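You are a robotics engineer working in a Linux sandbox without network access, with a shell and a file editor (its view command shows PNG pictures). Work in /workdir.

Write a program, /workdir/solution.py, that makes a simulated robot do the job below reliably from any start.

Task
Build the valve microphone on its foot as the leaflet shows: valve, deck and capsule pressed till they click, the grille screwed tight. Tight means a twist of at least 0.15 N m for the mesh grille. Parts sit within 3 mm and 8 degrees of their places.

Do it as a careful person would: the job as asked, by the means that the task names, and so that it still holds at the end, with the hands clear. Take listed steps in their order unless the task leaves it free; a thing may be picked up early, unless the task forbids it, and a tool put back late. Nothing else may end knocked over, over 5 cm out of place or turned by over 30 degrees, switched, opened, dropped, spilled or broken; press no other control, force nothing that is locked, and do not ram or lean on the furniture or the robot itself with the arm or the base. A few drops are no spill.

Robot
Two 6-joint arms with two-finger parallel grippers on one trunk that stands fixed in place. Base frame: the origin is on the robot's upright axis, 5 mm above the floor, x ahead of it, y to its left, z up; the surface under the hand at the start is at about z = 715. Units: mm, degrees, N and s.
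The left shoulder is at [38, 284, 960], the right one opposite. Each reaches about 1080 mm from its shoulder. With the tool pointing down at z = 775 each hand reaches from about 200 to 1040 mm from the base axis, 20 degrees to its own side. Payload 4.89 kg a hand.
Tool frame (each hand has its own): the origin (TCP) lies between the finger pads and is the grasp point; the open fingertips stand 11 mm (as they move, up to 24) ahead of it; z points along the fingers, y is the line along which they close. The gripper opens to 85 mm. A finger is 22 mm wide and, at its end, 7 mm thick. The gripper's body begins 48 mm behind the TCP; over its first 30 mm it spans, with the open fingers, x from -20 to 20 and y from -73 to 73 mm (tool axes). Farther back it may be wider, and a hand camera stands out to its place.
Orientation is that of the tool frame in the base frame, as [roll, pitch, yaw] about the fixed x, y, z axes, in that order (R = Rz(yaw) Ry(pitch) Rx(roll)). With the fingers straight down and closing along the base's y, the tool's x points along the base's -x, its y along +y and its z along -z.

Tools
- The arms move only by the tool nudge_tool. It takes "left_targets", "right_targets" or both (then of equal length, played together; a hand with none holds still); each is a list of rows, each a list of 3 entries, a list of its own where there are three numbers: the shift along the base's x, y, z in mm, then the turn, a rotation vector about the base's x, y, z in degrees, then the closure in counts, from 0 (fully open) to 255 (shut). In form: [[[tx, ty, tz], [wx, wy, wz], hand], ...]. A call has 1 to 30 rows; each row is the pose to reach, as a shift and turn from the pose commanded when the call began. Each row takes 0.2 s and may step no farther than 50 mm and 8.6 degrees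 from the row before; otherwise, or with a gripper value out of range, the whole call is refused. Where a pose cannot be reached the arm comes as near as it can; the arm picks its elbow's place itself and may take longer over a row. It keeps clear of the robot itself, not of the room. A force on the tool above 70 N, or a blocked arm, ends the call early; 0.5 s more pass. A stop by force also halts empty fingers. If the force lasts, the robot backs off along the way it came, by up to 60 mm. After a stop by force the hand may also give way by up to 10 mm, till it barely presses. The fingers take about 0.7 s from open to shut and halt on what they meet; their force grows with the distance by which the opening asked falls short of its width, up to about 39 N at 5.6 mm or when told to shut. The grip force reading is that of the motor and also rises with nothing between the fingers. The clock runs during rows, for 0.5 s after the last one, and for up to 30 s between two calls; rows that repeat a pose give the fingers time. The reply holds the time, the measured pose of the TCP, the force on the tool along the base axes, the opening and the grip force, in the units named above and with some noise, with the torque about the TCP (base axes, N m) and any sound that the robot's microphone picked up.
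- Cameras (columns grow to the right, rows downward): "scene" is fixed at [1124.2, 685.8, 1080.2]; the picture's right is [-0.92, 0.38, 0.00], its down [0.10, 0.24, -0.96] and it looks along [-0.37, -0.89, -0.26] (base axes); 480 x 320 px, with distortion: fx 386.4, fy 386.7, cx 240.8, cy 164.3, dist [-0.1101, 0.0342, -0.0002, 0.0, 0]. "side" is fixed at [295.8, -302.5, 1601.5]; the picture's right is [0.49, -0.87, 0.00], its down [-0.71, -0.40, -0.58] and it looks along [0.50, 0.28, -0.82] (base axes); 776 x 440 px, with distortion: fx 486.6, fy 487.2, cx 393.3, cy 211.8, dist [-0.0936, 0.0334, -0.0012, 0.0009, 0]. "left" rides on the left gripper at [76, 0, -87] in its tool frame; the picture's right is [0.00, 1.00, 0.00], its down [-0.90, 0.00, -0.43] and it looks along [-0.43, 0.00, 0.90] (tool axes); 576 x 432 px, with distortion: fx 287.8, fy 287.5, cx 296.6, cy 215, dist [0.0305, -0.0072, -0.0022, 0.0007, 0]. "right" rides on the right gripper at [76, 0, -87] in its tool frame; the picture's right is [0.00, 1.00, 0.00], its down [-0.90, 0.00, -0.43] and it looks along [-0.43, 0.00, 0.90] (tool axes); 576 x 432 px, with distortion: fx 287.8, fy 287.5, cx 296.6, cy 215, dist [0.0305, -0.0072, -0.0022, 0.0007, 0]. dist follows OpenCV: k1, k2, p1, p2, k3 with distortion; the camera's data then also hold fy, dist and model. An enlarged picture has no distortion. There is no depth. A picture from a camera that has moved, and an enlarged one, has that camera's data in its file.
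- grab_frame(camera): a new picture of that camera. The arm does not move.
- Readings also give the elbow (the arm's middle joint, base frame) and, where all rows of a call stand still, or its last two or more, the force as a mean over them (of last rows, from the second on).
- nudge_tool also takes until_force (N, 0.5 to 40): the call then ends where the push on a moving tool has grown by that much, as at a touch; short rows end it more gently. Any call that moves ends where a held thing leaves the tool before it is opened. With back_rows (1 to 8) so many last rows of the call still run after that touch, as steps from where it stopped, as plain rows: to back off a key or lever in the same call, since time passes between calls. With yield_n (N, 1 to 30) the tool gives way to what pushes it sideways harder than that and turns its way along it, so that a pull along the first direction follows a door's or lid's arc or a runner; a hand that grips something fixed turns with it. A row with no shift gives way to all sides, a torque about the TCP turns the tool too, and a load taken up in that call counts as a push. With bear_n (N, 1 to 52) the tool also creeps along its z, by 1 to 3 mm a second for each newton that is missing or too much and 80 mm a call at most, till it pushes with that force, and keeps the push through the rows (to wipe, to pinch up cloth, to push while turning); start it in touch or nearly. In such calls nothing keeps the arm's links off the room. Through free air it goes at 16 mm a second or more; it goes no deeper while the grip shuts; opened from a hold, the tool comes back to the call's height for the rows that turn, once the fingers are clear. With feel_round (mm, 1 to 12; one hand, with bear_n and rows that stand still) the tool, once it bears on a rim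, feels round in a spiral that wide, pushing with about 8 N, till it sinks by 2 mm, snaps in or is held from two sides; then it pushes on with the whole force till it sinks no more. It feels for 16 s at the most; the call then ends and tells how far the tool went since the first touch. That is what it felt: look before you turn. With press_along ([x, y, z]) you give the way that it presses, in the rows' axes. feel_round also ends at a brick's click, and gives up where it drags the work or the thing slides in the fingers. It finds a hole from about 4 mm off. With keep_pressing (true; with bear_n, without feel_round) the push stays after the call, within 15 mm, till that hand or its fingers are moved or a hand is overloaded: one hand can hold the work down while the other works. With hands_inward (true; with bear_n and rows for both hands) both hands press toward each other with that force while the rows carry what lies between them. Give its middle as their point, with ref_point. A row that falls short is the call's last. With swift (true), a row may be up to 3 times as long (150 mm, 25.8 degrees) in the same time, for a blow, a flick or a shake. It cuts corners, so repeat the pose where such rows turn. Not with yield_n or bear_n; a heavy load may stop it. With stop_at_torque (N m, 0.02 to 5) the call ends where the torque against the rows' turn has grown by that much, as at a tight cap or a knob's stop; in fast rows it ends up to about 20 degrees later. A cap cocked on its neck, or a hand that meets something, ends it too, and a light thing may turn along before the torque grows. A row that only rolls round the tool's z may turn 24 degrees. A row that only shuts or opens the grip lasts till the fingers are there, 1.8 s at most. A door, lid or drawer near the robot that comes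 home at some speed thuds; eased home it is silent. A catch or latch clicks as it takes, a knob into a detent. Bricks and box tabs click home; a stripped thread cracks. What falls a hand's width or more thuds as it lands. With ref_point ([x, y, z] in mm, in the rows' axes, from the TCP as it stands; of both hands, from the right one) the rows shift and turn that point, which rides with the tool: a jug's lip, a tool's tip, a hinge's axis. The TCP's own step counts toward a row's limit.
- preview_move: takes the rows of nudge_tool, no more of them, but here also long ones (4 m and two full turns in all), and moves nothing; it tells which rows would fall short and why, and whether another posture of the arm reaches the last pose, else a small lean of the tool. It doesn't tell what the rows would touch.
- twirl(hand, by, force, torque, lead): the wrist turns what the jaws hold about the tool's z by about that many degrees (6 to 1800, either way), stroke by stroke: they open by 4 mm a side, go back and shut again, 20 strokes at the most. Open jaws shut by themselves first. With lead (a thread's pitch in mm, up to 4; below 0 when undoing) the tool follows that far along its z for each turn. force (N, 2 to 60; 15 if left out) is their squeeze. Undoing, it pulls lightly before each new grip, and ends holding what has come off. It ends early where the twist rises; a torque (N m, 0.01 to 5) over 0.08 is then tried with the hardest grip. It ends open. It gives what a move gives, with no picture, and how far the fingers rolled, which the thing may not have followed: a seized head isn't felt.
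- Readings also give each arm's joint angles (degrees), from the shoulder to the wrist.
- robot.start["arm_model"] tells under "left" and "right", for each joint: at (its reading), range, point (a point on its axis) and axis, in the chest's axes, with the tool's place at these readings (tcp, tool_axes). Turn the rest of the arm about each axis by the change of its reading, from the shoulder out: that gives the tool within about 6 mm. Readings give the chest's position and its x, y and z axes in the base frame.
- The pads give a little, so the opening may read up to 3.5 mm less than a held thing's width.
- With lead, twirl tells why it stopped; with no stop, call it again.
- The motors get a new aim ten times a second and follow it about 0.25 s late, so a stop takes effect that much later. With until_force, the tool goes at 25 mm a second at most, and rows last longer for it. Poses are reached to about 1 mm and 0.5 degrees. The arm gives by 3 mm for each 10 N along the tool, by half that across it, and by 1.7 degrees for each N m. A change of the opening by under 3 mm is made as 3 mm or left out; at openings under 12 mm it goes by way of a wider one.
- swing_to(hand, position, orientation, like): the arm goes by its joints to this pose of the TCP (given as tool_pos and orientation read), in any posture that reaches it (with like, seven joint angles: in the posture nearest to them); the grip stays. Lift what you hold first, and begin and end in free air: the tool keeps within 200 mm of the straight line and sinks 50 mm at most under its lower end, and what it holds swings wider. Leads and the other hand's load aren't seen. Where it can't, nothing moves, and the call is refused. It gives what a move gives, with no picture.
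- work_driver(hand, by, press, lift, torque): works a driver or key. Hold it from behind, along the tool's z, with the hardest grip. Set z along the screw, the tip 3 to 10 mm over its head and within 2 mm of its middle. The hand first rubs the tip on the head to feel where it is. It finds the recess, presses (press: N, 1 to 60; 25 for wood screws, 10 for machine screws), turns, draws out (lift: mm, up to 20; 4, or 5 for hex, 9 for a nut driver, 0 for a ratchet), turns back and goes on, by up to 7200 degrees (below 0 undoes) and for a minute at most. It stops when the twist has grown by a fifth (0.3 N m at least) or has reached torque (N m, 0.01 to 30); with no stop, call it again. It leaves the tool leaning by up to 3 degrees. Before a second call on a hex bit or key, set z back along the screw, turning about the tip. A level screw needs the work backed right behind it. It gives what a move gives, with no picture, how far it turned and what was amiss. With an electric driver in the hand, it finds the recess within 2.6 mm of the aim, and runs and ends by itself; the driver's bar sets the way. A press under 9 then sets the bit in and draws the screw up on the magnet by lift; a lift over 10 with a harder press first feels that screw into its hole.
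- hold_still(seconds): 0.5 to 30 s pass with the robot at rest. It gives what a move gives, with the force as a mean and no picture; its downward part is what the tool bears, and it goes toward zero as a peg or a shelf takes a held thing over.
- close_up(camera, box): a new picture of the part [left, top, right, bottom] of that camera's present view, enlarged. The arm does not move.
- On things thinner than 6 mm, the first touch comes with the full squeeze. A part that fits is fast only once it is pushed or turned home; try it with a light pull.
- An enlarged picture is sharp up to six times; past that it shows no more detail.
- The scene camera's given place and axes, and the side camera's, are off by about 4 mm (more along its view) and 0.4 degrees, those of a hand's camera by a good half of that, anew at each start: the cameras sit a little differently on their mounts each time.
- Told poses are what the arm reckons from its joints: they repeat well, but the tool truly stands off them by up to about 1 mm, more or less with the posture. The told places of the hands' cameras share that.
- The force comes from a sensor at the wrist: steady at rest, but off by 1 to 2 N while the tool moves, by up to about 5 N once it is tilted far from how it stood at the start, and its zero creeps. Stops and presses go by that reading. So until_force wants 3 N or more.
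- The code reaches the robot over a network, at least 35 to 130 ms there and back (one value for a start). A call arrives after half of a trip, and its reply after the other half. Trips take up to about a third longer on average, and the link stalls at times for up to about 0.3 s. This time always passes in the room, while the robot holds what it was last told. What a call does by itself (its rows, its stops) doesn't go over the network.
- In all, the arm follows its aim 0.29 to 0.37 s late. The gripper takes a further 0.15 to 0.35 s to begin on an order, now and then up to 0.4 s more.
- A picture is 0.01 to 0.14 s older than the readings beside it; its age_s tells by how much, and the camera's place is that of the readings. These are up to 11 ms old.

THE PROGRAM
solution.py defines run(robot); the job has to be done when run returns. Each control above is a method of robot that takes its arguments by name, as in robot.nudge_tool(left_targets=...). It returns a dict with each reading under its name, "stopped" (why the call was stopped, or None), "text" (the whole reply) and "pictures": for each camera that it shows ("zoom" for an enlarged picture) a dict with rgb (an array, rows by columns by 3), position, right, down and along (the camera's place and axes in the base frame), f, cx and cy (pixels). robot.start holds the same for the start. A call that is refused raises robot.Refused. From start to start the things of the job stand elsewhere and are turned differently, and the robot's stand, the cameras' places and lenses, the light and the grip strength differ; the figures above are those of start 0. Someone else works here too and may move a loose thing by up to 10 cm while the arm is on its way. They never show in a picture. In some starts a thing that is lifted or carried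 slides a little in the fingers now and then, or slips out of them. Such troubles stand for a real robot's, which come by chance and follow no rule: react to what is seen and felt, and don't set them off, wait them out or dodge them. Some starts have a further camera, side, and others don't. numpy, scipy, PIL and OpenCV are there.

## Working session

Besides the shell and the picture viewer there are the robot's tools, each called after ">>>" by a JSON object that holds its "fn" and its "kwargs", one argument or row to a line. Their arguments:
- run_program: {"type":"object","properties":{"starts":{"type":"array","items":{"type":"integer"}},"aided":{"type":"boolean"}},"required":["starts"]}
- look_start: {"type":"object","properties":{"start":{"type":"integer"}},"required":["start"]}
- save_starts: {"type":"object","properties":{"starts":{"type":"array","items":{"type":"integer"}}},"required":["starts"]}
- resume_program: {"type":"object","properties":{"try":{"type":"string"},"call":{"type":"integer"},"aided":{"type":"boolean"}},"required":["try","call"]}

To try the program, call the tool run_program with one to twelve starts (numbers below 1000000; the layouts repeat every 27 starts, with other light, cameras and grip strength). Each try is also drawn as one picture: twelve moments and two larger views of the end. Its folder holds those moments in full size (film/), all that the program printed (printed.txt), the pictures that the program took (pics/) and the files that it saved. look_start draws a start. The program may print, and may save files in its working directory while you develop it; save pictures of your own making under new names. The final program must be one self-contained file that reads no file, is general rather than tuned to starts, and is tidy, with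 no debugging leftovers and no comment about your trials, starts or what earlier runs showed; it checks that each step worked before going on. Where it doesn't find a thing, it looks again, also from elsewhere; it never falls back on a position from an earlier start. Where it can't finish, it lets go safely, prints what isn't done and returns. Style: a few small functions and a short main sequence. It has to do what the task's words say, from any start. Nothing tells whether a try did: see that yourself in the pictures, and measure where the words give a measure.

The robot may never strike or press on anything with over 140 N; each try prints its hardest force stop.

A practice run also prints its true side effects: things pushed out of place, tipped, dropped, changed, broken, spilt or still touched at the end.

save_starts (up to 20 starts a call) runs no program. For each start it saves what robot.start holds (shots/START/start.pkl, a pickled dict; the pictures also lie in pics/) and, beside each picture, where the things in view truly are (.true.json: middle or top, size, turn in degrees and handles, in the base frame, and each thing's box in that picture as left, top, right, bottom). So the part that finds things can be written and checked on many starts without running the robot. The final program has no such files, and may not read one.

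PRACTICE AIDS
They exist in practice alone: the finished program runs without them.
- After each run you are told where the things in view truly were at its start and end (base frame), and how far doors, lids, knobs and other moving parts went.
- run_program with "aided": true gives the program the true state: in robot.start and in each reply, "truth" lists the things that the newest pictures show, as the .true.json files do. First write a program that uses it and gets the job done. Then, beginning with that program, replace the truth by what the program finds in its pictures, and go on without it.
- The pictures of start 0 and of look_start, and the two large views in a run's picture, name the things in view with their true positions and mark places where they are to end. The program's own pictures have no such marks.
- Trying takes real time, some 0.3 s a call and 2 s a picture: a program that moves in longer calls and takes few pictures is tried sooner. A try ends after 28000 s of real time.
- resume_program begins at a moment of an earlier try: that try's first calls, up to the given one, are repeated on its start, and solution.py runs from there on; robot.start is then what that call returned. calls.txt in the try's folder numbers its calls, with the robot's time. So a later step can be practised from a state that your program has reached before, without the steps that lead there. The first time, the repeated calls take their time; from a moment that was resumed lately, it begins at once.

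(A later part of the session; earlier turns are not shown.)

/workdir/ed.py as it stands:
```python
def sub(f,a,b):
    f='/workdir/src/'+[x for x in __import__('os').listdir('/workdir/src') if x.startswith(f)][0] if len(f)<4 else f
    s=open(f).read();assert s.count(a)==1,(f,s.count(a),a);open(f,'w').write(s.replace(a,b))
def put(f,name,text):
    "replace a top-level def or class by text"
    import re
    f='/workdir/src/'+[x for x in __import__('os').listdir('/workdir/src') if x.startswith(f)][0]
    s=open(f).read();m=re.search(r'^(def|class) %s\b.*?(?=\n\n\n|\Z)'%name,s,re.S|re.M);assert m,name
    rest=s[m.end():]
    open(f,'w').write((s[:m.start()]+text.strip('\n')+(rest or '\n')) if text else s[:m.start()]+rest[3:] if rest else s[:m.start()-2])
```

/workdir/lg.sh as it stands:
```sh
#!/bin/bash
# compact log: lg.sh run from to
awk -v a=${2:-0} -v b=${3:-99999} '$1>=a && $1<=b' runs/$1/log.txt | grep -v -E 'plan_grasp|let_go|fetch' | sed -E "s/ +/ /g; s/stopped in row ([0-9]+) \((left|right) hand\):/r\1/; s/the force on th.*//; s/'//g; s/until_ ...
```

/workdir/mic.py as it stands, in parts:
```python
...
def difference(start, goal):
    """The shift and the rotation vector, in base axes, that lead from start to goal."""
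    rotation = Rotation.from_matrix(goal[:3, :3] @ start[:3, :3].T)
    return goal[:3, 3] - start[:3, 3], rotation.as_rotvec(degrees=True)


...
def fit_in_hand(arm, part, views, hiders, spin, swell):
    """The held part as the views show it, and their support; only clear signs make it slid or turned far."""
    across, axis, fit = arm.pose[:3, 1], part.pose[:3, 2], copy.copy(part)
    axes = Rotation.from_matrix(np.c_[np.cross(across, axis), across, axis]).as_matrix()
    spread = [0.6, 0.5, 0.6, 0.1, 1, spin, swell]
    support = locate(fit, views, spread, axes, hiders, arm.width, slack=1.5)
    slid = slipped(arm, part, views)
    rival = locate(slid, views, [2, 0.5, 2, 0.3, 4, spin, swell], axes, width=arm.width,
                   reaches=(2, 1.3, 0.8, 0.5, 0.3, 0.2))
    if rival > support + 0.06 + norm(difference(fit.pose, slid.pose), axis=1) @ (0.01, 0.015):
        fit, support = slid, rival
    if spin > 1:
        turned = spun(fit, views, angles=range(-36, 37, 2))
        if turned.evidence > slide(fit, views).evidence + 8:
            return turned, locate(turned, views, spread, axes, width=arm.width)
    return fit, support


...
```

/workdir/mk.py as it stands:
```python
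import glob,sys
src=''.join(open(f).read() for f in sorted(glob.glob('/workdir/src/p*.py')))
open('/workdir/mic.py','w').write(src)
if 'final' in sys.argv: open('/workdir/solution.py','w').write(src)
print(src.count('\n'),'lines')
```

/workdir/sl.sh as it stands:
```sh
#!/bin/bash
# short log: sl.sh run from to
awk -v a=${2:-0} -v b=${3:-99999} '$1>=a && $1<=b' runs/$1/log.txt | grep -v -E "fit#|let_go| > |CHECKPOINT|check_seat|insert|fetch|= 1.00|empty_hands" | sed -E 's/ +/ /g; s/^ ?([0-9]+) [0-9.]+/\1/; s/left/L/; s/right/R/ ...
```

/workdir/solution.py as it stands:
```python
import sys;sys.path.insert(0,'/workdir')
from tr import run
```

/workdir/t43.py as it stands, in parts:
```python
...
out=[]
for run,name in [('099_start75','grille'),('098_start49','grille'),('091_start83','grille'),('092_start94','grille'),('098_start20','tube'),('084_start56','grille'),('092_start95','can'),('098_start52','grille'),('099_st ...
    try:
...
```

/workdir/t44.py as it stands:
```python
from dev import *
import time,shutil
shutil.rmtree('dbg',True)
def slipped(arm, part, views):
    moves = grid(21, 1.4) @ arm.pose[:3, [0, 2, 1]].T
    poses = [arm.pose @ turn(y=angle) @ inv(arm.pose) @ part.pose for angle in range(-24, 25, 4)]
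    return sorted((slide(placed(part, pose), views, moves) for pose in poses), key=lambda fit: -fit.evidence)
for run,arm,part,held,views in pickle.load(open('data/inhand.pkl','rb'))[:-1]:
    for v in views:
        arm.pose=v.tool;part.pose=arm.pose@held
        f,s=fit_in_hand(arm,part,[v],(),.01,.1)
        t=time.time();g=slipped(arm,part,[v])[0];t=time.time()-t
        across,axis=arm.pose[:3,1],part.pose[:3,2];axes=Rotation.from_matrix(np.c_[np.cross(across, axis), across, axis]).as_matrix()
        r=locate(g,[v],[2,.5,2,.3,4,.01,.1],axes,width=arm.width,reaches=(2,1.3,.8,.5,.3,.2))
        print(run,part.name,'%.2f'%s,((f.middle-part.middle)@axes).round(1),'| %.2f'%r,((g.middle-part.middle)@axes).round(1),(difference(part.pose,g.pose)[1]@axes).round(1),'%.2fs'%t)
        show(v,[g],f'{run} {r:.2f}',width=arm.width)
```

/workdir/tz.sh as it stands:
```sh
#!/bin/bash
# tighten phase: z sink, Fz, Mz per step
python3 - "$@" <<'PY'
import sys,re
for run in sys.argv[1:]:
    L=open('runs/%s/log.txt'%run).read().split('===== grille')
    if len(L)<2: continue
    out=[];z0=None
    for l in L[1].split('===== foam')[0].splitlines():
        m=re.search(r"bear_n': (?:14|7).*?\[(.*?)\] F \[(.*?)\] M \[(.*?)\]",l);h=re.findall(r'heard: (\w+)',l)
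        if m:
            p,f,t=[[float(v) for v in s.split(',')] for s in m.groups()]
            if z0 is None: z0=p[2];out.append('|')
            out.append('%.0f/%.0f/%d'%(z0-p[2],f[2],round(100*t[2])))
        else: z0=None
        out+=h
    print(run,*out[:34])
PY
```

View /workdir/v/a.png

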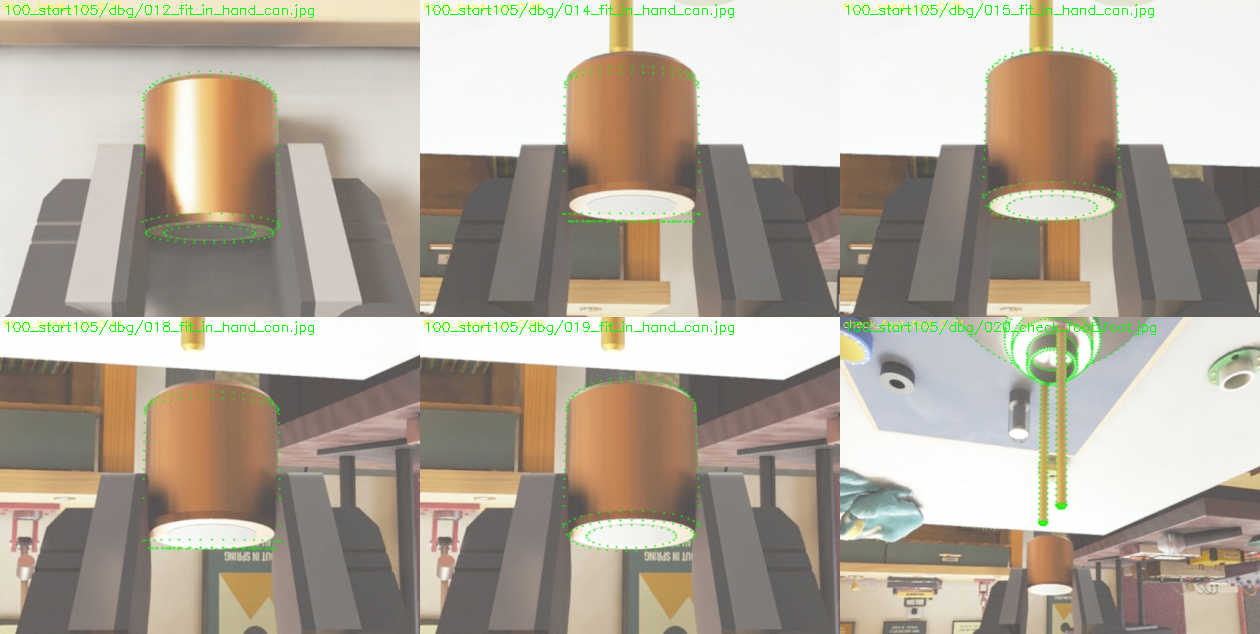

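```bash
cd /workdir; cat > e9.py <<'E'
from ed import *
sub('p9','''    if rival > support + 0.06 + norm(difference(fit.pose, slid.pose), axis=1) @ (0.01, 0.015):
''','''    near, far = (norm(difference(part.pose, each.pose), axis=1) @ (0.01, 0.015) for each in (fit, slid))
    if rival > support + np.clip(0.06 + far - near, 0.03, 0.2):
''')
E
python3 e9.py; python3 mk.py; sed -i "s/\[('099_start75','grille'),/[('100_start105','can'),('100_start103','valve'),('100_start101','valve'),('100_start104','capsule'),('100_start106','can'),('099_start75','grille'),/" t43.py; python3 t43.py | head -5; python3 t44.py | cut -c1-110 | head -32
```

```text
1896 lines
100_start105 can 45 3 0.76 [11.02  0.02 37.  ]
100_start103 valve 0 3 0.75 [-0.3   0.04 44.06]
100_start101 valve 0 3 0.81 [-0.22 -0.02 42.82]
100_start104 capsule 0 3 0.78 [ 0.78  0.03 32.9 ]
100_start106 can 22 3 0.88 [11.79  0.08 40.56]
100_start105 can 0.74 [ 0. -0.  0.] | 0.75 [ 0. -0.  0.] [ 0.1 -0.  -0. ] 0.03s
100_start105 can 0.75 [-0.7  0.  -3.6] | 0.75 [-0.7  0.  -3.6] [-0.2 -3.6  0. ] 0.02s
100_start105 can 0.71 [ 0.8  0.1 -3.9] | 0.71 [ 0.8  0.1 -3.9] [-0.2 -3.7  0. ] 0.02s
100_start103 valve 0.76 [-0.   0.   0.1] | 0.75 [-0.1  0.   0.1] [ 0.  -0.1  0. ] 0.03s
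100_start103 valve 0.87 [-0.1  0.1  0.3] | 0.87 [-0.1  0.1  0.4] [ 0.2 -0.5  0. ] 0.03s
100_start103 valve 0.82 [-0.2  0.1  0.4] | 0.82 [-0.3  0.1  0.5] [ 0.1 -0.4  0. ] 0.03s
100_start101 valve 0.80 [-0.  0.  0.] | 0.80 [-0.  0.  0.] [ 0. -0.  0.] 0.03s
100_start101 valve 0.91 [-0.1 -0.   0.2] | 0.90 [-0.1 -0.   0.3] [-0.2 -0.3  0. ] 0.03s
100_start101 valve 0.82 [-0.2 -0.   0.4] | 0.82 [-0.3 -0.   0.5] [-0.1 -0.3  0. ] 0.03s
100_start104 capsule 0.77 [ 0.  0. -0.] | 0.77 [ 0.  0. -0.] [ 0.1 -0.   0. ] 0.04s
100_start104 capsule 0.72 [ 0.2  0.  -0.2] | 0.72 [ 0.2  0.  -0.2] [ 0.1 -0.1  0. ] 0.03s
100_start104 capsule 0.72 [ 0.  -0.  -0.1] | 0.72 [ 0.   0.  -0.1] [ 0.1  0.1 -0. ] 0.04s
100_start106 can 0.88 [-0. -0.  0.] | 0.88 [-0.  0.  0.] [ 0. -0. -0.] 0.03s
100_start106 can 0.92 [-0.1 -0.   0.1] | 0.92 [-0.1 -0.   0.1] [-0.  -0.1  0. ] 0.03s
100_start106 can 0.71 [-0.4 -0.1  0.2] | 0.71 [-0.4 -0.1  0.3] [-0.2  0.1  0. ] 0.03s
099_start75 grille 0.69 [-0. -0.  0.] | 0.69 [-0. -0.  0.] [-0.1  0.   0. ] 0.03s
099_start75 grille 0.74 [ 0.1 -0.  -7.9] | 0.74 [ 0.1 -0.  -7.9] [-0.   0.1 -0. ] 0.03s
099_start75 grille 0.74 [ 0.1 -0.  -7.9] | 0.74 [ 0.1 -0.  -7.9] [-0.1  0.1  0. ] 0.03s
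098_start49 grille 0.71 [ 0.  0. -0.] | 0.71 [ 0.  0. -0.] [ 0.  0. -0.] 0.03s
098_start49 grille 0.75 [  0.1  -0.  -17.7] | 0.75 [  0.1  -0.  -17.7] [-0.3 -0.   0. ] 0.03s
091_start83 grille 0.63 [-0.  0.  0.] | 0.63 [-0.  0.  0.] [ 0. -0.  0.] 0.03s
091_start83 grille 0.74 [  0.1   0.1 -11.8] | 0.74 [  0.1   0.1 -11.8] [ 0.7 -0.1  0. ] 0.02s
092_start94 grille 0.61 [-0.  0.  0.] | 0.61 [-0.  0.  0.] [ 0. -0.  0.] 0.03s
092_start94 grille 0.77 [ 0.  0. -0.] | 0.76 [-0.  0. -0.] [0.  0.2 0. ] 0.03s
092_start94 grille 0.72 [0.  0.  4.3] | 0.72 [0.  0.  4.3] [-0.1  0.2  0. ] 0.03s
098_start20 tube 0.74 [-0.  0.  0.] | 0.74 [-0.  0.  0.] [-0.  0.  0.] 0.02s
098_start20 tube 0.83 [-0.7  0.1 -3.4] | 0.83 [-0.7  0.1 -3.4] [ 0.1 -2.6 -0. ] 0.02s
098_start20 tube 0.84 [-0.7  0.1 -3.4] | 0.84 [-0.7  0.1 -3.4] [ 0.1 -2.6 -0. ] 0.03s
084_start56 grille 0.69 [ 0.  0. -0.] | 0.69 [ 0.  0. -0.] [ 0. -0.  0.] 0.03s
084_start56 grille 0.71 [ 0.2 -0.   5.4] | 0.71 [ 0.2 -0.   5.4] [-0.2  0.2 -0. ] 0.03s
084_start56 grille 0.72 [0.2 0.  5.4] | 0.72 [0.2 0.  5.4] [-0.1  0.2 -0. ] 0.03s
092_start95 can 0.77 [ 0. -0. -0.] | 0.79 [ 0.  0. -0.] [ 0.1 -0.   0. ] 0.03s
```

```bash
cd /workdir; cp src/*.py bak/c15/; cat > sm.sh <<'E'
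#!/bin/bash
# summary: sm.sh run -> clicks, pops, thuds, last twist
for d in runs/$1_start*; do echo ${d#runs/} snaps $(grep -o "heard:[^{]*" $d/log.txt | grep -o snap | wc -l) pops $(grep -o "heard:[^{]*" $d/log.txt | grep -o pop | wc -l) thud $(grep -c thud $d/log.txt) $(./tz.sh ${d#runs/} | awk '{print $(NF-2),$(NF-1),$NF}'); done
E
chmod +x sm.sh; ./sm.sh 100
```

```text
100_start100 snaps 3 pops 0 thud 0 -1/13/5 0/13/0 -5/15/54
100_start101 snaps 3 pops 0 thud 0 -3/13/23 -3/14/27 -3/14/30
100_start102 snaps 4 pops 1 thud 0 2/13/21 2/15/28 2/13/48
100_start103 snaps 4 pops 1 thud 1 0/13/18 0/15/18 0/14/33
100_start104 snaps 4 pops 1 thud 0 0/14/12 0/14/27 0/13/70
100_start105 snaps 4 pops 1 thud 0 -4/14/18 -3/14/18 -3/14/38
100_start106 snaps 4 pops 1 thud 0 1/14/22 1/14/20 1/13/31
100_start49 snaps 4 pops 1 thud 1 -1/15/15 -1/14/16 -1/15/30
100_start75 snaps 4 pops 1 thud 0 -1/14/17 -1/13/16 -1/15/40
100_start99 snaps 3 pops 0 thud 0 -2/15/13 -2/15/13 -2/16/38
```

>>> {"fn": "run_program", "kwargs": {
  "starts": [107,108,109,110,111,112,113,114,115,116]
}}

```text
start 107: the program ran to its end; ended at 1038 s after 627 calls; force stops 0; side effects: none; picture: runs/101_start107/film.png
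truly, at the start (base frame, mm): transformer can middle [896.0, 176.0, 723.0], turned 54.0 degrees; round circuit card middle [722.0, 71.0, 719.0], turned -44.0 degrees; trim ring middle [589.0, -65.0, 717.0], turned 125.0 degrees; body tube middle [710.0, -176.0, 768.0], turned 171.0 degrees; foam windscreen middle [812.0, -204.0, 751.0], turned -130.0 degrees; miniature valve middle [853.0, 16.0, 748.0], turned -130.0 degrees; capsule deck middle [687.0, -14.0, 729.0], turned 46.0 degrees; microphone capsule middle [919.0, -121.0, 734.0], turned -49.0 degrees; mesh grille middle [612.0, -241.0, 744.0], turned 63.0 degrees; yellow duster middle [720.0, -431.0, 729.0], its own corners [[661.0, -504.0, 712.0], [716.0, -413.0, 712.0], [832.0, -399.0, 712.0], [719.0, -535.0, 712.0]], 30% lying open; coiled lead middle [837.0, -617.0, 1121.0], turned -40.0 degrees; microphone foot middle [784.0, -68.0, 795.0], turned -130.0 degrees
truly, at the end (base frame, mm): transformer can middle [786.0, -67.0, 789.0], turned 78.0 degrees; round circuit card middle [786.0, -67.0, 808.0], turned -129.0 degrees; trim ring middle [786.0, -68.0, 776.0], turned 139.0 degrees; body tube middle [786.0, -67.0, 826.0], turned 171.0 degrees; foam windscreen middle [786.0, -68.0, 913.0], turned -128.0 degrees; miniature valve middle [786.0, -67.0, 828.0], turned -106.0 degrees; capsule deck middle [786.0, -67.0, 870.0], turned 50.0 degrees; microphone capsule middle [786.0, -67.0, 882.0], turned -56.0 degrees; mesh grille middle [786.0, -67.0, 897.0], turned 25.0 degrees
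Mishap: the foam slipped out of the fingers
built 9 t 1037.5 real 1179 gril@396 foam@500 MB 280

start 108: the program ran to its end; ended at 1163 s after 668 calls; force stops 0; side effects: none; picture: runs/101_start108/film.png
truly, at the start (base frame, mm): transformer can middle [974.0, 111.0, 727.0], turned -136.0 degrees; round circuit card middle [714.0, 28.0, 723.0], turned -38.0 degrees; trim ring middle [582.0, -245.0, 721.0], turned 54.0 degrees; body tube middle [667.0, -282.0, 760.0], turned 162.0 degrees; foam windscreen middle [829.0, -211.0, 755.0], turned -53.0 degrees; miniature valve middle [884.0, 16.0, 751.0], turned -134.0 degrees; capsule deck middle [877.0, 110.0, 736.0], turned 45.0 degrees; microphone capsule middle [996.0, 10.0, 737.0], turned 98.0 degrees; mesh grille middle [645.0, -59.0, 742.0], turned 157.0 degrees; coiled lead middle [828.0, -610.0, 1125.0], turned -44.0 degrees; yellow duster middle [724.0, -416.0, 733.0], its own corners [[660.0, -485.0, 716.0], [721.0, -399.0, 716.0], [838.0, -392.0, 716.0], [715.0, -520.0, 716.0]], 30% lying open
truly, at the end (base frame, mm): transformer can middle [813.0, -59.0, 792.0], turned -81.0 degrees; round circuit card middle [813.0, -58.0, 812.0], turned -134.0 degrees; trim ring middle [813.0, -59.0, 779.0], turned -159.0 degrees; body tube middle [812.0, -58.0, 830.0], turned 163.0 degrees; foam windscreen middle [813.0, -58.0, 918.0], turned -46.0 degrees; miniature valve middle [813.0, -58.0, 831.0], turned -107.0 degrees; capsule deck middle [813.0, -59.0, 874.0], turned 48.0 degrees; microphone capsule middle [813.0, -59.0, 886.0], turned 65.0 degrees; mesh grille middle [813.0, -59.0, 902.0], turned -42.0 degrees; coiled lead middle [828.0, -610.0, 1125.0], turned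 -44.0 degrees; yellow duster middle [724.0, -416.0, 733.0], its own corners [[660.0, -485.0, 716.0], [721.0, -399.0, 716.0], [838.0, -392.0, 716.0], [715.0, -520.0, 716.0]], 30% lying open
Mishap: the card has been moved
Mishap: the deck came loose under the grille
built 9 t 1162.6 real 1356 gril@487 foam@634 MB 286

start 109: the program ran to its end; ended at 846 s after 500 calls; force stops 0; side effects: none; picture: runs/101_start109/film.png
truly, at the start (base frame, mm): transformer can middle [813.0, 196.0, 737.0], turned -18.0 degrees; round circuit card middle [833.0, -7.0, 745.0], turned 118.0 degrees; trim ring middle [636.0, 220.0, 731.0], turned -92.0 degrees; body tube middle [629.0, 13.0, 779.0], turned -67.0 degrees; foam windscreen middle [574.0, 105.0, 752.0], turned 130.0 degrees; miniature valve middle [934.0, 96.0, 761.0], turned -178.0 degrees; capsule deck middle [958.0, -66.0, 735.0], turned 86.0 degrees; microphone capsule middle [919.0, 234.0, 736.0], turned 61.0 degrees; mesh grille middle [659.0, 106.0, 763.0], turned -98.0 degrees; coiled lead middle [454.0, -313.0, 1136.0], turned -88.0 degrees; yellow duster middle [514.0, -102.0, 744.0], its own corners [[420.0, -107.0, 727.0], [525.0, -87.0, 727.0], [613.0, -164.0, 727.0], [436.0, -170.0, 727.0]], 30% lying open; microphone foot middle [827.0, 92.0, 804.0], turned -178.0 degrees
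truly, at the end (base frame, mm): transformer can middle [828.0, 91.0, 798.0], turned 72.0 degrees; round circuit card middle [828.0, 91.0, 816.0], turned -179.0 degrees; trim ring middle [828.0, 91.0, 786.0], turned -106.0 degrees; body tube middle [828.0, 91.0, 832.0], turned -69.0 degrees; foam windscreen middle [828.0, 91.0, 912.0], turned 108.0 degrees; miniature valve middle [828.0, 91.0, 834.0], turned -153.0 degrees; capsule deck middle [828.0, 91.0, 872.0], turned -179.0 degrees; microphone capsule middle [828.0, 91.0, 883.0], turned 58.0 degrees; mesh grille middle [828.0, 91.0, 898.0], turned -29.0 degrees; coiled lead middle [455.0, -313.0, 1136.0], turned -89.0 degrees
built 9 t 846.2 real 968 gril@377 foam@464 MB 257

start 110: the program ran to its end; ended at 973 s after 534 calls; force stops 0; side effects: none; picture: runs/101_start110/film.png
truly, at the start (base frame, mm): transformer can middle [950.0, 403.0, 727.0], turned 88.0 degrees; round circuit card middle [825.0, 444.0, 731.0], turned 58.0 degrees; trim ring middle [659.0, 118.0, 733.0], turned 88.0 degrees; body tube middle [797.0, -22.0, 757.0], turned -81.0 degrees; foam windscreen middle [869.0, 133.0, 754.0], turned -94.0 degrees; miniature valve middle [773.0, 329.0, 750.0], turned -94.0 degrees; capsule deck middle [636.0, 278.0, 725.0], turned -41.0 degrees; microphone capsule middle [954.0, 306.0, 726.0], turned -149.0 degrees; mesh grille middle [713.0, -22.0, 741.0], turned -88.0 degrees; microphone foot middle [767.0, 225.0, 792.0], turned -94.0 degrees; yellow duster middle [928.0, -107.0, 734.0], its own corners [[923.0, -201.0, 718.0], [915.0, -95.0, 718.0], [1001.0, -15.0, 718.0], [988.0, -192.0, 718.0]], 30% lying open; capsule holder middle [876.0, 323.0, 734.0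], turned -94.0 degrees; microphone job board middle [792.0, 223.0, 723.0], turned -94.0 degrees
truly, at the end (base frame, mm): transformer can middle [767.0, 224.0, 787.0], turned -106.0 degrees; round circuit card middle [768.0, 224.0, 804.0], turned 86.0 degrees; trim ring middle [768.0, 224.0, 775.0], turned 171.0 degrees; body tube middle [767.0, 224.0, 820.0], turned -79.0 degrees; foam windscreen middle [766.0, 224.0, 897.0], turned -65.0 degrees; miniature valve middle [768.0, 224.0, 821.0], turned -144.0 degrees; capsule deck middle [767.0, 224.0, 858.0], turned -93.0 degrees; microphone capsule middle [767.0, 224.0, 869.0], turned -151.0 degrees; mesh grille middle [767.0, 224.0, 883.0], turned 120.0 degrees
built 9 t 972.8 real 1101 gril@412 foam@500 MB 258

start 111: the program ran to its end; ended at 1055 s after 688 calls; force stops 0; side effects: none; picture: runs/101_start111/film.png
truly, at the start (base frame, mm): transformer can middle [679.0, -178.0, 737.0], turned -49.0 degrees; round circuit card middle [740.0, 139.0, 739.0], turned 80.0 degrees; trim ring middle [591.0, 90.0, 743.0], turned -126.0 degrees; body tube middle [506.0, -44.0, 769.0], turned 90.0 degrees; foam windscreen middle [664.0, -79.0, 764.0], turned 154.0 degrees; miniature valve middle [874.0, 36.0, 761.0], turned -174.0 degrees; capsule deck middle [945.0, 78.0, 747.0], turned 35.0 degrees; microphone capsule middle [888.0, -99.0, 748.0], turned -89.0 degrees; mesh grille middle [517.0, 53.0, 757.0], turned 97.0 degrees; yellow duster middle [468.0, -193.0, 743.0], its own corners [[375.0, -204.0, 726.0], [477.0, -178.0, 726.0], [571.0, -248.0, 726.0], [394.0, -267.0, 726.0]], 30% lying open; coiled lead middle [423.0, -408.0, 1135.0], turned -84.0 degrees;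 microphone foot middle [766.0, 24.0, 807.0], turned -174.0 degrees; microphone job board middle [769.0, -2.0, 731.0], turned -174.0 degrees
truly, at the end (base frame, mm): transformer can middle [767.0, 23.0, 801.0], turned 33.0 degrees; round circuit card middle [767.0, 23.0, 820.0], turned 6.0 degrees; trim ring middle [767.0, 23.0, 788.0], turned -24.0 degrees; body tube middle [767.0, 23.0, 837.0], turned 89.0 degrees; foam windscreen middle [767.0, 24.0, 923.0], turned -177.0 degrees; miniature valve middle [767.0, 23.0, 839.0], turned -28.0 degrees; capsule deck middle [767.0, 23.0, 880.0], turned 6.0 degrees; microphone capsule middle [767.0, 23.0, 892.0], turned -56.0 degrees; mesh grille middle [767.0, 23.0, 907.0], turned -33.0 degrees; coiled lead middle [423.0, -408.0, 1135.0], turned -84.0 degrees; yellow duster middle [468.0, -193.0, 743.0], its own corners [[375.0, -204.0, 726.0], [477.0, -178.0, 726.0], [571.0, -248.0, 726.0], [394.0, -267.0, 726.0]], 30% lying open
Mishap: the can has been moved
Mishap: the foam slipped out of the fingers
built 9 t 1054.8 real 1255 gril@471 foam@582 MB 289

start 112: the program ran to its end; ended at 962 s after 535 calls; force stops 0; side effects: none; picture: runs/101_start112/film.png
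truly, at the start (base frame, mm): transformer can middle [957.0, -489.0, 733.0], turned -8.0 degrees; round circuit card middle [796.0, -172.0, 729.0], turned 115.0 degrees; trim ring middle [684.0, -398.0, 740.0], turned 102.0 degrees; body tube middle [548.0, -258.0, 765.0], turned -103.0 degrees; foam windscreen middle [639.0, -167.0, 749.0], turned 94.0 degrees; miniature valve middle [915.0, -320.0, 757.0], turned 174.0 degrees; capsule deck middle [1023.0, -261.0, 744.0], turned 25.0 degrees; microphone capsule middle [989.0, -411.0, 744.0], turned -7.0 degrees; mesh grille middle [613.0, -351.0, 760.0], turned 111.0 degrees; yellow duster middle [466.0, -454.0, 740.0], its own corners [[373.0, -445.0, 723.0], [479.0, -441.0, 723.0], [555.0, -530.0, 723.0], [379.0, -510.0, 723.0]], 30% lying open; coiled lead middle [376.0, -654.0, 1132.0], turned -96.0 degrees
truly, at the end (base frame, mm): transformer can middle [805.0, -309.0, 797.0], turned 73.0 degrees; round circuit card middle [804.0, -309.0, 815.0], turned -6.0 degrees; trim ring middle [805.0, -309.0, 785.0], turned 171.0 degrees; body tube middle [805.0, -309.0, 833.0], turned -123.0 degrees; foam windscreen middle [805.0, -308.0, 917.0], turned 91.0 degrees; miniature valve middle [805.0, -309.0, 835.0], turned -86.0 degrees; capsule deck middle [805.0, -308.0, 875.0], turned -6.0 degrees; microphone capsule middle [805.0, -308.0, 887.0], turned -10.0 degrees; mesh grille middle [805.0, -308.0, 902.0], turned 106.0 degrees; coiled lead middle [376.0, -654.0, 1132.0], turned -96.0 degrees; yellow duster middle [466.0, -454.0, 740.0], its own corners [[373.0, -445.0, 723.0], [479.0, -441.0, 723.0], [555.0, -530.0, 723.0], [379.0, -510.0, 723.0]], 30% lying open
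built 9 t 961.8 real 1083 gril@414 foam@502 MB 256

start 113: the program ran to its end; ended at 923 s after 520 calls; force stops 0; side effects: none; picture: runs/101_start113/film.png
truly, at the start (base frame, mm): transformer can middle [925.0, 124.0, 736.0], turned -77.0 degrees; round circuit card middle [1081.0, 325.0, 728.0], turned -33.0 degrees; trim ring middle [660.0, 278.0, 718.0], turned 33.0 degrees; body tube middle [783.0, 117.0, 765.0], turned -102.0 degrees; foam windscreen middle [876.0, 98.0, 750.0], turned -136.0 degrees; miniature valve middle [940.0, 305.0, 747.0], turned -136.0 degrees; capsule deck middle [821.0, 336.0, 729.0], turned -111.0 degrees; microphone capsule middle [1020.0, 452.0, 723.0], turned -102.0 degrees; mesh grille middle [642.0, 103.0, 737.0], turned -57.0 degrees; yellow duster middle [761.0, -122.0, 731.0], its own corners [[695.0, -188.0, 714.0], [760.0, -104.0, 714.0], [877.0, -102.0, 714.0], [749.0, -225.0, 715.0]], 30% lying open; coiled lead middle [858.0, -320.0, 1124.0], turned -46.0 degrees; microphone foot middle [865.0, 231.0, 789.0], turned -136.0 degrees
truly, at the end (base frame, mm): transformer can middle [866.0, 230.0, 784.0], turned -57.0 degrees; round circuit card middle [866.0, 230.0, 801.0], turned 43.0 degrees; trim ring middle [866.0, 231.0, 772.0], turned 9.0 degrees; body tube middle [865.0, 230.0, 817.0], turned -99.0 degrees; foam windscreen middle [865.0, 230.0, 896.0], turned -132.0 degrees; miniature valve middle [866.0, 230.0, 819.0], turned 157.0 degrees; capsule deck middle [866.0, 230.0, 857.0], turned -136.0 degrees; microphone capsule middle [866.0, 230.0, 868.0], turned -102.0 degrees; mesh grille middle [866.0, 230.0, 882.0], turned -56.0 degrees; coiled lead middle [858.0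, -320.0, 1124.0], turned -46.0 degrees
built 9 t 923.4 real 1127 gril@379 foam@484 MB 254

start 114: the program ran to its end; ended at 1823 s after 1164 calls; force stops 0; side effects: none; picture: runs/101_start114/film.png
truly, at the start (base frame, mm): transformer can middle [966.0, -173.0, 752.0], turned -83.0 degrees; round circuit card middle [962.0, -222.0, 749.0], turned -167.0 degrees; trim ring middle [498.0, -75.0, 734.0], turned -8.0 degrees; body tube middle [620.0, -146.0, 782.0], turned 153.0 degrees; foam windscreen middle [672.0, -38.0, 767.0], turned 104.0 degrees; miniature valve middle [910.0, -92.0, 764.0], turned 177.0 degrees; capsule deck middle [890.0, 43.0, 738.0], turned -170.0 degrees; microphone capsule middle [832.0, -189.0, 751.0], turned 1.0 degrees; mesh grille middle [554.0, 44.0, 753.0], turned -96.0 degrees; coiled lead middle [390.0, -450.0, 1139.0], turned -93.0 degrees; yellow duster middle [471.0, -245.0, 747.0], its own corners [[377.0, -241.0, 730.0], [483.0, -232.0, 730.0], [563.0, -318.0, 730.0], [386.0, -306.0, 730.0]], 30% lying open
truly, at the end (base frame, mm): transformer can middle [800.0, -85.0, 801.0], turned -55.0 degrees; round circuit card middle [540.0, -25.0, 736.0], turned 48.0 degrees; trim ring middle [498.0, -75.0, 734.0], turned -8.0 degrees; body tube middle [620.0, -146.0, 782.0], turned 153.0 degrees; foam windscreen middle [662.0, -103.0, 767.0], turned 103.0 degrees; miniature valve middle [540.0, -25.0, 754.0], turned -98.0 degrees; capsule deck middle [890.0, 43.0, 738.0], turned -170.0 degrees; microphone capsule middle [831.0, -188.0, 751.0], turned 1.0 degrees; mesh grille middle [554.0, 44.0, 753.0], turned -96.0 degrees; coiled lead middle [390.0, -450.0, 1139.0], turned -93.0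 degrees; yellow duster middle [471.0, -245.0, 747.0], its own corners [[377.0, -241.0, 730.0], [483.0, -232.0, 730.0], [563.0, -318.0, 730.0], [386.0, -306.0, 730.0]], 30% lying open
Mishap: the card is not where it was
Mishap: the card cannot be gripped where it seems to be
Mishap: the foot was not found again
Mishap: the card is not where it was
Mishap: the card cannot be gripped where it seems to be
Mishap: the foot was not found again
Mishap: the valve did not go home
Mishap: stopped in row 3 (left hand): the force on the tool changed by as much as was asked; the commanded pose now lies on the row's line, as far along as the tool got
Mishap: stopped in row 2 (left hand): the force on the tool changed by as much as was asked; the commanded pose now lies on the row's line, as far along as the tool got
Mishap: stopped in row 3 (left hand): the force on the tool changed by as much as was asked; the commanded pose now lies on the row's line, as far along as the tool got
Mishap: stopped in row 2 (left hand): the force on the tool changed by as much as was asked; the commanded pose now lies on the row's line, as far along as the tool got
Mishap: stopped in row 2 (left hand): the force on the tool changed by as much as was asked; the commanded pose now lies on the row's line, as far along as the tool got
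Mishap: stopped in row 2 (left hand): the force on the tool changed by as much as was asked; the commanded pose now lies on the row's line, as far along as the tool got
Mishap: stopped in row 2 (left hand): the force on the tool changed by as much as was asked; the commanded pose now lies on the row's line, as far along as the tool got
Mishap: stopped in row 2 (left hand): the force on the tool changed by as much as was asked; the commanded pose now lies on the row's line, as far along as the tool got
Stopped, because stopped in row 2 (left hand): the force on the tool changed by as much as was asked; the commanded pose now lies on the row's line, as far along as the tool got. Not built in: valve, deck, capsule, ring, tube, grille, foam.
built 2 t 1822.7 real 2045 card@220 valv@625 MB 293

start 115: the program ran to its end; ended at 1201 s after 682 calls; force stops 0; side effects: none; picture: runs/101_start115/film.png
truly, at the start (base frame, mm): transformer can middle [757.0, 416.0, 731.0], turned -156.0 degrees; round circuit card middle [937.0, 545.0, 727.0], turned -47.0 degrees; trim ring middle [639.0, 235.0, 734.0], turned 94.0 degrees; body tube middle [766.0, 122.0, 774.0], turned 159.0 degrees; foam windscreen middle [856.0, 158.0, 758.0], turned -132.0 degrees; miniature valve middle [901.0, 371.0, 755.0], turned -132.0 degrees; capsule deck middle [1038.0, 304.0, 741.0], turned 82.0 degrees; microphone capsule middle [950.0, 129.0, 729.0], turned -111.0 degrees; mesh grille middle [654.0, 97.0, 745.0], turned 176.0 degrees; coiled lead middle [863.0, -258.0, 1130.0], turned -42.0 degrees; yellow duster middle [753.0, -68.0, 737.0], its own corners [[692.0, -138.0, 720.0], [750.0, -50.0, 720.0], [867.0, -40.0, 720.0], [748.0, -172.0, 720.0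]], 30% lying open
truly, at the end (base frame, mm): transformer can middle [833.0, 292.0, 794.0], turned 158.0 degrees; round circuit card middle [834.0, 293.0, 812.0], turned 47.0 degrees; trim ring middle [834.0, 292.0, 782.0], turned -29.0 degrees; body tube middle [834.0, 292.0, 829.0], turned 157.0 degrees; foam windscreen middle [834.0, 292.0, 913.0], turned 157.0 degrees; miniature valve middle [834.0, 293.0, 831.0], turned -80.0 degrees; capsule deck middle [834.0, 292.0, 871.0], turned 47.0 degrees; microphone capsule middle [834.0, 292.0, 883.0], turned -112.0 degrees; mesh grille middle [834.0, 292.0, 898.0], turned 73.0 degrees; coiled lead middle [863.0, -258.0, 1130.0], turned -42.0 degrees
Mishap: the deck came loose under the grille
Mishap: the foam is not where it was
built 9 t 1200.8 real 1502 gril@399 foam@563 MB 279

start 116: the program ran to its end; ended at 1245 s after 707 calls; force stops 0; side effects: none; picture: runs/101_start116/film.png
truly, at the start (base frame, mm): transformer can middle [865.0, -214.0, 725.0], turned -35.0 degrees; round circuit card middle [914.0, 26.0, 733.0], turned -69.0 degrees; trim ring middle [521.0, -26.0, 719.0], turned -4.0 degrees; body tube middle [576.0, -306.0, 736.0], turned -38.0 degrees; foam windscreen middle [669.0, -200.0, 751.0], turned -168.0 degrees; miniature valve middle [807.0, 16.0, 748.0], turned -131.0 degrees; capsule deck middle [968.0, -19.0, 735.0], turned 9.0 degrees; microphone capsule middle [866.0, 144.0, 723.0], turned 89.0 degrees; mesh grille middle [456.0, -113.0, 738.0], turned 102.0 degrees; coiled lead middle [776.0, -618.0, 1124.0], turned -41.0 degrees; yellow duster middle [663.0, -429.0, 732.0], its own corners [[602.0, -501.0, 715.0], [660.0, -411.0, 715.0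], [776.0, -400.0, 715.0], [659.0, -533.0, 715.0]], 30% lying open; microphone foot middle [735.0, -67.0, 789.0], turned -131.0 degrees
truly, at the end (base frame, mm): transformer can middle [736.0, -68.0, 784.0], turned 57.0 degrees; round circuit card middle [735.0, -67.0, 800.0], turned 49.0 degrees; trim ring middle [736.0, -68.0, 772.0], turned -29.0 degrees; body tube middle [735.0, -67.0, 816.0], turned 102.0 degrees; foam windscreen middle [735.0, -68.0, 893.0], turned -159.0 degrees; miniature valve middle [735.0, -67.0, 818.0], turned -154.0 degrees; capsule deck middle [736.0, -68.0, 855.0], turned 49.0 degrees; microphone capsule middle [736.0, -68.0, 865.0], turned 99.0 degrees; mesh grille middle [736.0, -68.0, 879.0], turned 73.0 degrees; coiled lead middle [776.0, -618.0, 1124.0], turned -41.0 degrees
Mishap: stopped in row 10 (left hand): the force on the tool changed by as much as was asked; the commanded pose now lies on the row's line, as far along as the tool got
Mishap: the deck came loose under the grille
Mishap: the foam slipped out of the fingers
built 9 t 1245.1 real 1504 gril@393 foam@580 MB 280
```

```bash
cd /workdir; ./sm.sh 101; ./sl.sh 101_start114 140 700 | cut -c1-2200; W=130 ./lg.sh 101_start114 220 630 | grep -E "fit#|!!" | head -60
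```

```text
101_start107 snaps 4 pops 1 thud 0 2/14/10 2/13/9 -2/15/42
101_start108 snaps 4 pops 1 thud 0 101_start108 pop snap
101_start109 snaps 3 pops 0 thud 0 1/13/21 1/13/20 1/15/36
101_start110 snaps 4 pops 1 thud 0 0/14/11 0/13/14 0/15/48
101_start111 snaps 4 pops 1 thud 0 -0/14/24 -0/14/24 -0/14/36
101_start112 snaps 3 pops 0 thud 0 4/14/25 4/14/25 5/13/28
101_start113 snaps 4 pops 1 thud 0 -0/15/21 -0/14/20 -0/13/35
101_start114 snaps 1 pops 0 thud 0
101_start115 snaps 4 pops 1 thud 0 101_start115 pop snap
101_start116 snaps 7 pops 4 thud 0 snap pop snap
172 L 0.9679377496103188 {'foot': [802.0, -86.0, 807.0], 'ring': [498.0, -75.0, 735.0], 'f|173 ===== can|174 examine R can|179 pick R can -42/25 f0|186 set_down R|192 examine L can|198 pick L can 8/10 f1|206 lower L|218 way 1 ev 38|218 way -1 ev 35|219 way 1 ev 38|219 way -1 ev 36|220 ===== card|221 examine R card|227 !! Lost the card is not where it was |231 find_parts|306 ===== card|307 examine R card|313 !! Lost the card cannot be gripped where it seems to be |315 seek_foot L|315 !! Trouble the foot was not found again |317 find_parts|391 ===== card|392 examine R card|398 !! Lost the card is not where it was |400 find_parts|474 ===== card|475 examine R card|481 !! Lost the card cannot be gripped where it seems to be |483 seek_foot L|489 !! Trouble the foot was not found again |491 find_parts|566 ===== card|567 examine R card|573 examine R card|578 pick R card -42/25 f0|585 set_down R|591 examine L card|596 pick L card 8/8 f1|605 lower L|609 = 0.00|611 lower L|625 ===== valve|625 examine L valve|630 pick L valve 22/13 f1|638 lower L|651 press L valve|674 = 0.00|680 ===== valve|681 examine L valve|688 pick L valve 8/10 f1|696 lower L
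 227 381.8 fit#36 fit_nearby card 2 0.82 [-7.74 5.87 -12.83] [-0.11 0.02 0.] sw 4.05
 227 381.8 fit#38 fit_nearby card 2 0.53 [7.39 3.45 11.39] [-3.3 4.1 -0.] sw -0.61
 227 381.8 fit#40 examine card 2 0.82 [-0.7 0.51 -1.26] [0. 0. -0.] sw 4.57
 227 381.8 !! Lost the card is not where it was 
 313 491.4 fit#42 fit_nearby card 2 0.85 [-4.27 3. -8.08] [-0.15 -0.09 0.] sw 2.69
 313 491.4 fit#44 fit_nearby card 2 0.64 [5.8 3.39 10.01] [-0.23 0.17 0.] sw -0.07
 313 491.4 fit#46 examine card 2 0.84 [-0.39 0.28 -0.7] [0. 0. -0.] sw 3.01
 313 491.4 fit#48 keyed card 2 0.87 [-0.1 0.12 -0.18] [0. 0. 0.99] sw 3.01
 313 491.4 !! Lost the card cannot be gripped where it seems to be 
 315 494.6 fit#48 seek_foot foot 0 0.00 [0. 0. 0.] [0. 0. 0.] sw 0.00
 315 494.6 fit#48 seek_foot foot 0 0.00 [0. 0. 0.] [0. 0. 0.] sw 0.00
 315 494.6 !! Trouble the foot was not found again 
 398 597.4 fit#50 fit_nearby card 2 0.81 [-9.88 7.51 -16.47] [0.02 -0.2 -0.] sw 5.16
 398 597.4 fit#52 fit_nearby card 2 0.53 [9.03 6.49 15.59] [-4.19 3.49 -0.] sw 0.54
 398 597.4 fit#54 examine card 2 0.82 [-0.86 0.61 -1.53] [0. 0. -0.] sw 5.79
 398 597.4 !! Lost the card is not where it was 
 481 702.6 fit#56 fit_nearby card 2 0.86 [-5.81 3.73 -8.58] [-0.14 -0.01 0.] sw 2.79
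 481 702.6 fit#58 fit_nearby card 2 0.55 [4. 2.87 7.7] [-3.21 2.08 -0.] sw -1.16
 481 702.6 fit#60 examine card 2 0.86 [-0.44 0.28 -0.77] [0. 0. -0.] sw 3.10
 481 702.6 fit#62 keyed card 2 0.88 [-0.08 0.11 -0.14] [0. 0. 0.02] sw 3.10
 481 702.6 !! Lost the card cannot be gripped where it seems to be 
 489 716.4 fit#62 seek_foot foot 0 0.00 [0. 0. 0.] [0. 0. 0.] sw 0.00
 489 716.4 fit#62 seek_foot foot 0 0.00 [0. 0. 0.] [0. 0. 0.] sw 0.00
 489 716.4 !! Trouble the foot was not found again 
 573 821.9 fit#64 fit_nearby card 2 0.84 [-0.69 4.33 -4.82] [0.08 -0.67 -0.] sw 1.63
 573 821.9 fit#66 fit_nearby card 2 0.64 [0.34 6.9 10.63] [-0.33 -1.37 -0.] sw 0.04
 573 821.9 fit#68 examine card 2 0.84 [-0.07 0.3 -0.45] [0. -0. -0.] sw 1.85
 573 821.9 fit#70 keyed card 2 0.87 [0.06 -0.09 -0.1] [-0. -0. 1.03] sw 1.85
 578 828.0 fit#72 fit_nearby card 2 0.85 [-1.43 1.27 6.77] [-0.3 -0.23 0.] sw -0.85
 578 828.0 fit#74 fit_nearby card 2 0.78 [-1.49 -2.06 3.95] [0.71 0.06 -0.] sw -1.07
 578 828.0 fit#76 examine card 2 0.85 [0. -0. -0.03] [-0. -0. -0.] sw -0.75
 578 828.0 fit#78 keyed card 2 0.88 [0. 0.01 0.02] [0. 0. -0.96] sw -0.75
 581 833.0 fit#79 pick card 1 0.86 [-0.49 0.06 0.01] [0. 0. 0.02] sw -0.78
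 581 833.0 fit#81 pick card 3 0.83 [-0.46 0.37 -0.98] [0. 0. 0.04] sw -0.23
 596 871.5 fit#83 fit_nearby card 2 0.81 [-0.24 -0.71 -0.41] [-0.22 -0.07 -0.] sw -0.16
 596 871.5 fit#85 fit_nearby card 2 0.44 [0.04 3.27 11.8] [-5.83 -1.91 -0.] sw 1.82
 596 871.5 fit#87 examine card 2 0.82 [0.01 -0.01 -0.01] [0. 0. -0.] sw -0.14
 596 871.5 fit#89 keyed card 2 0.82 [0. -0. 0.01] [0. 0. 0.6] sw -0.14
 600 884.1 fit#90 pick card 1 0.93 [-0.01 -0.06 0.06] [0. -0. 0.22] sw -0.09
 600 884.1 fit#92 pick card 3 0.86 [0.02 -0.03 -0.] [0. -0. 0.15] sw -0.09
 604 890.5 fit#93 fit_in_hand card 1 0.87 [-0.07 0.25 -0.17] [-0.01 -0.47 -0.] sw -0.16
 604 890.5 fit#94 fit_in_hand card 1 0.87 [-0.01 0.25 -0.23] [-0.04 -0.49 -0.] sw -0.10
 608 899.2 fit#95 fit_in_hand card 1 0.77 [-0.21 0.01 1.78] [0.05 -2.85 -2.71] sw -0.11
 608 899.2 fit#96 fit_in_hand card 1 0.77 [-0.31 0. 0.49] [0.11 1.1 -2.79] sw -0.16
 608 899.2 fit#97 fit_in_hand card 1 0.86 [-0.05 -0.01 0.05] [0.03 0. -1.24] sw -0.10
 609 899.2 fit#98 check_foot foot 1 0.78 [0.09 -0.04 0.] [0. -0. -0.1] sw 0.02
 611 902.2 fit#99 check_foot foot 1 0.79 [0.52 0.14 0.02] [-0. -0. 0.27] sw 0.15
 614 905.0 fit#100 fit_in_hand card 1 0.83 [-0.02 -0.03 0.03] [0.02 0.05 -0.04] sw -0.10
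 614 905.0 fit#101 fit_in_hand card 1 0.84 [-0.03 -0.02 0.04] [0.07 0.07 -0.] sw -0.10
 615 905.0 fit#102 check_foot foot 1 0.80 [-0.29 -0.09 -0.02] [0. -0. -0.25] sw 0.00
 617 906.5 fit#103 fit_in_hand card 1 0.83 [0. 0. -0.] [0.02 0. 0.01] sw -0.10
 617 906.5 fit#104 fit_in_hand card 1 0.83 [0. 0. -0.01] [0.04 0.01 0.02] sw -0.10
 618 906.5 fit#105 check_foot foot 1 0.78 [-0.13 -0.02 0.02] [0. -0. 0.03] sw 0.13
 623 917.1 fit#106 check_seat card 1 0.91 [-0.31 -0.23 0.2] [-0.1 -0.08 0.] sw -0.07
 624 917.1 fit#107 check_seat card 1 0.90 [-0.06 0.01 -0.13] [0. -0. 0.] sw -0.09
 630 926.7 fit#109 fit_nearby valve 2 0.84 [0.01 -0.2 0.08] [-0.15 0.15 -0.] sw 0.10
 630 926.7 fit#111 fit_nearby valve 2 0.56 [-0.09 -0.18 6.82] [0.21 -0.39 -0.] sw 0.87
 630 926.7 fit#113 examine valve 2 0.85 [0.01 0.01 0.] [-0. 0. -0.] sw 0.04
```

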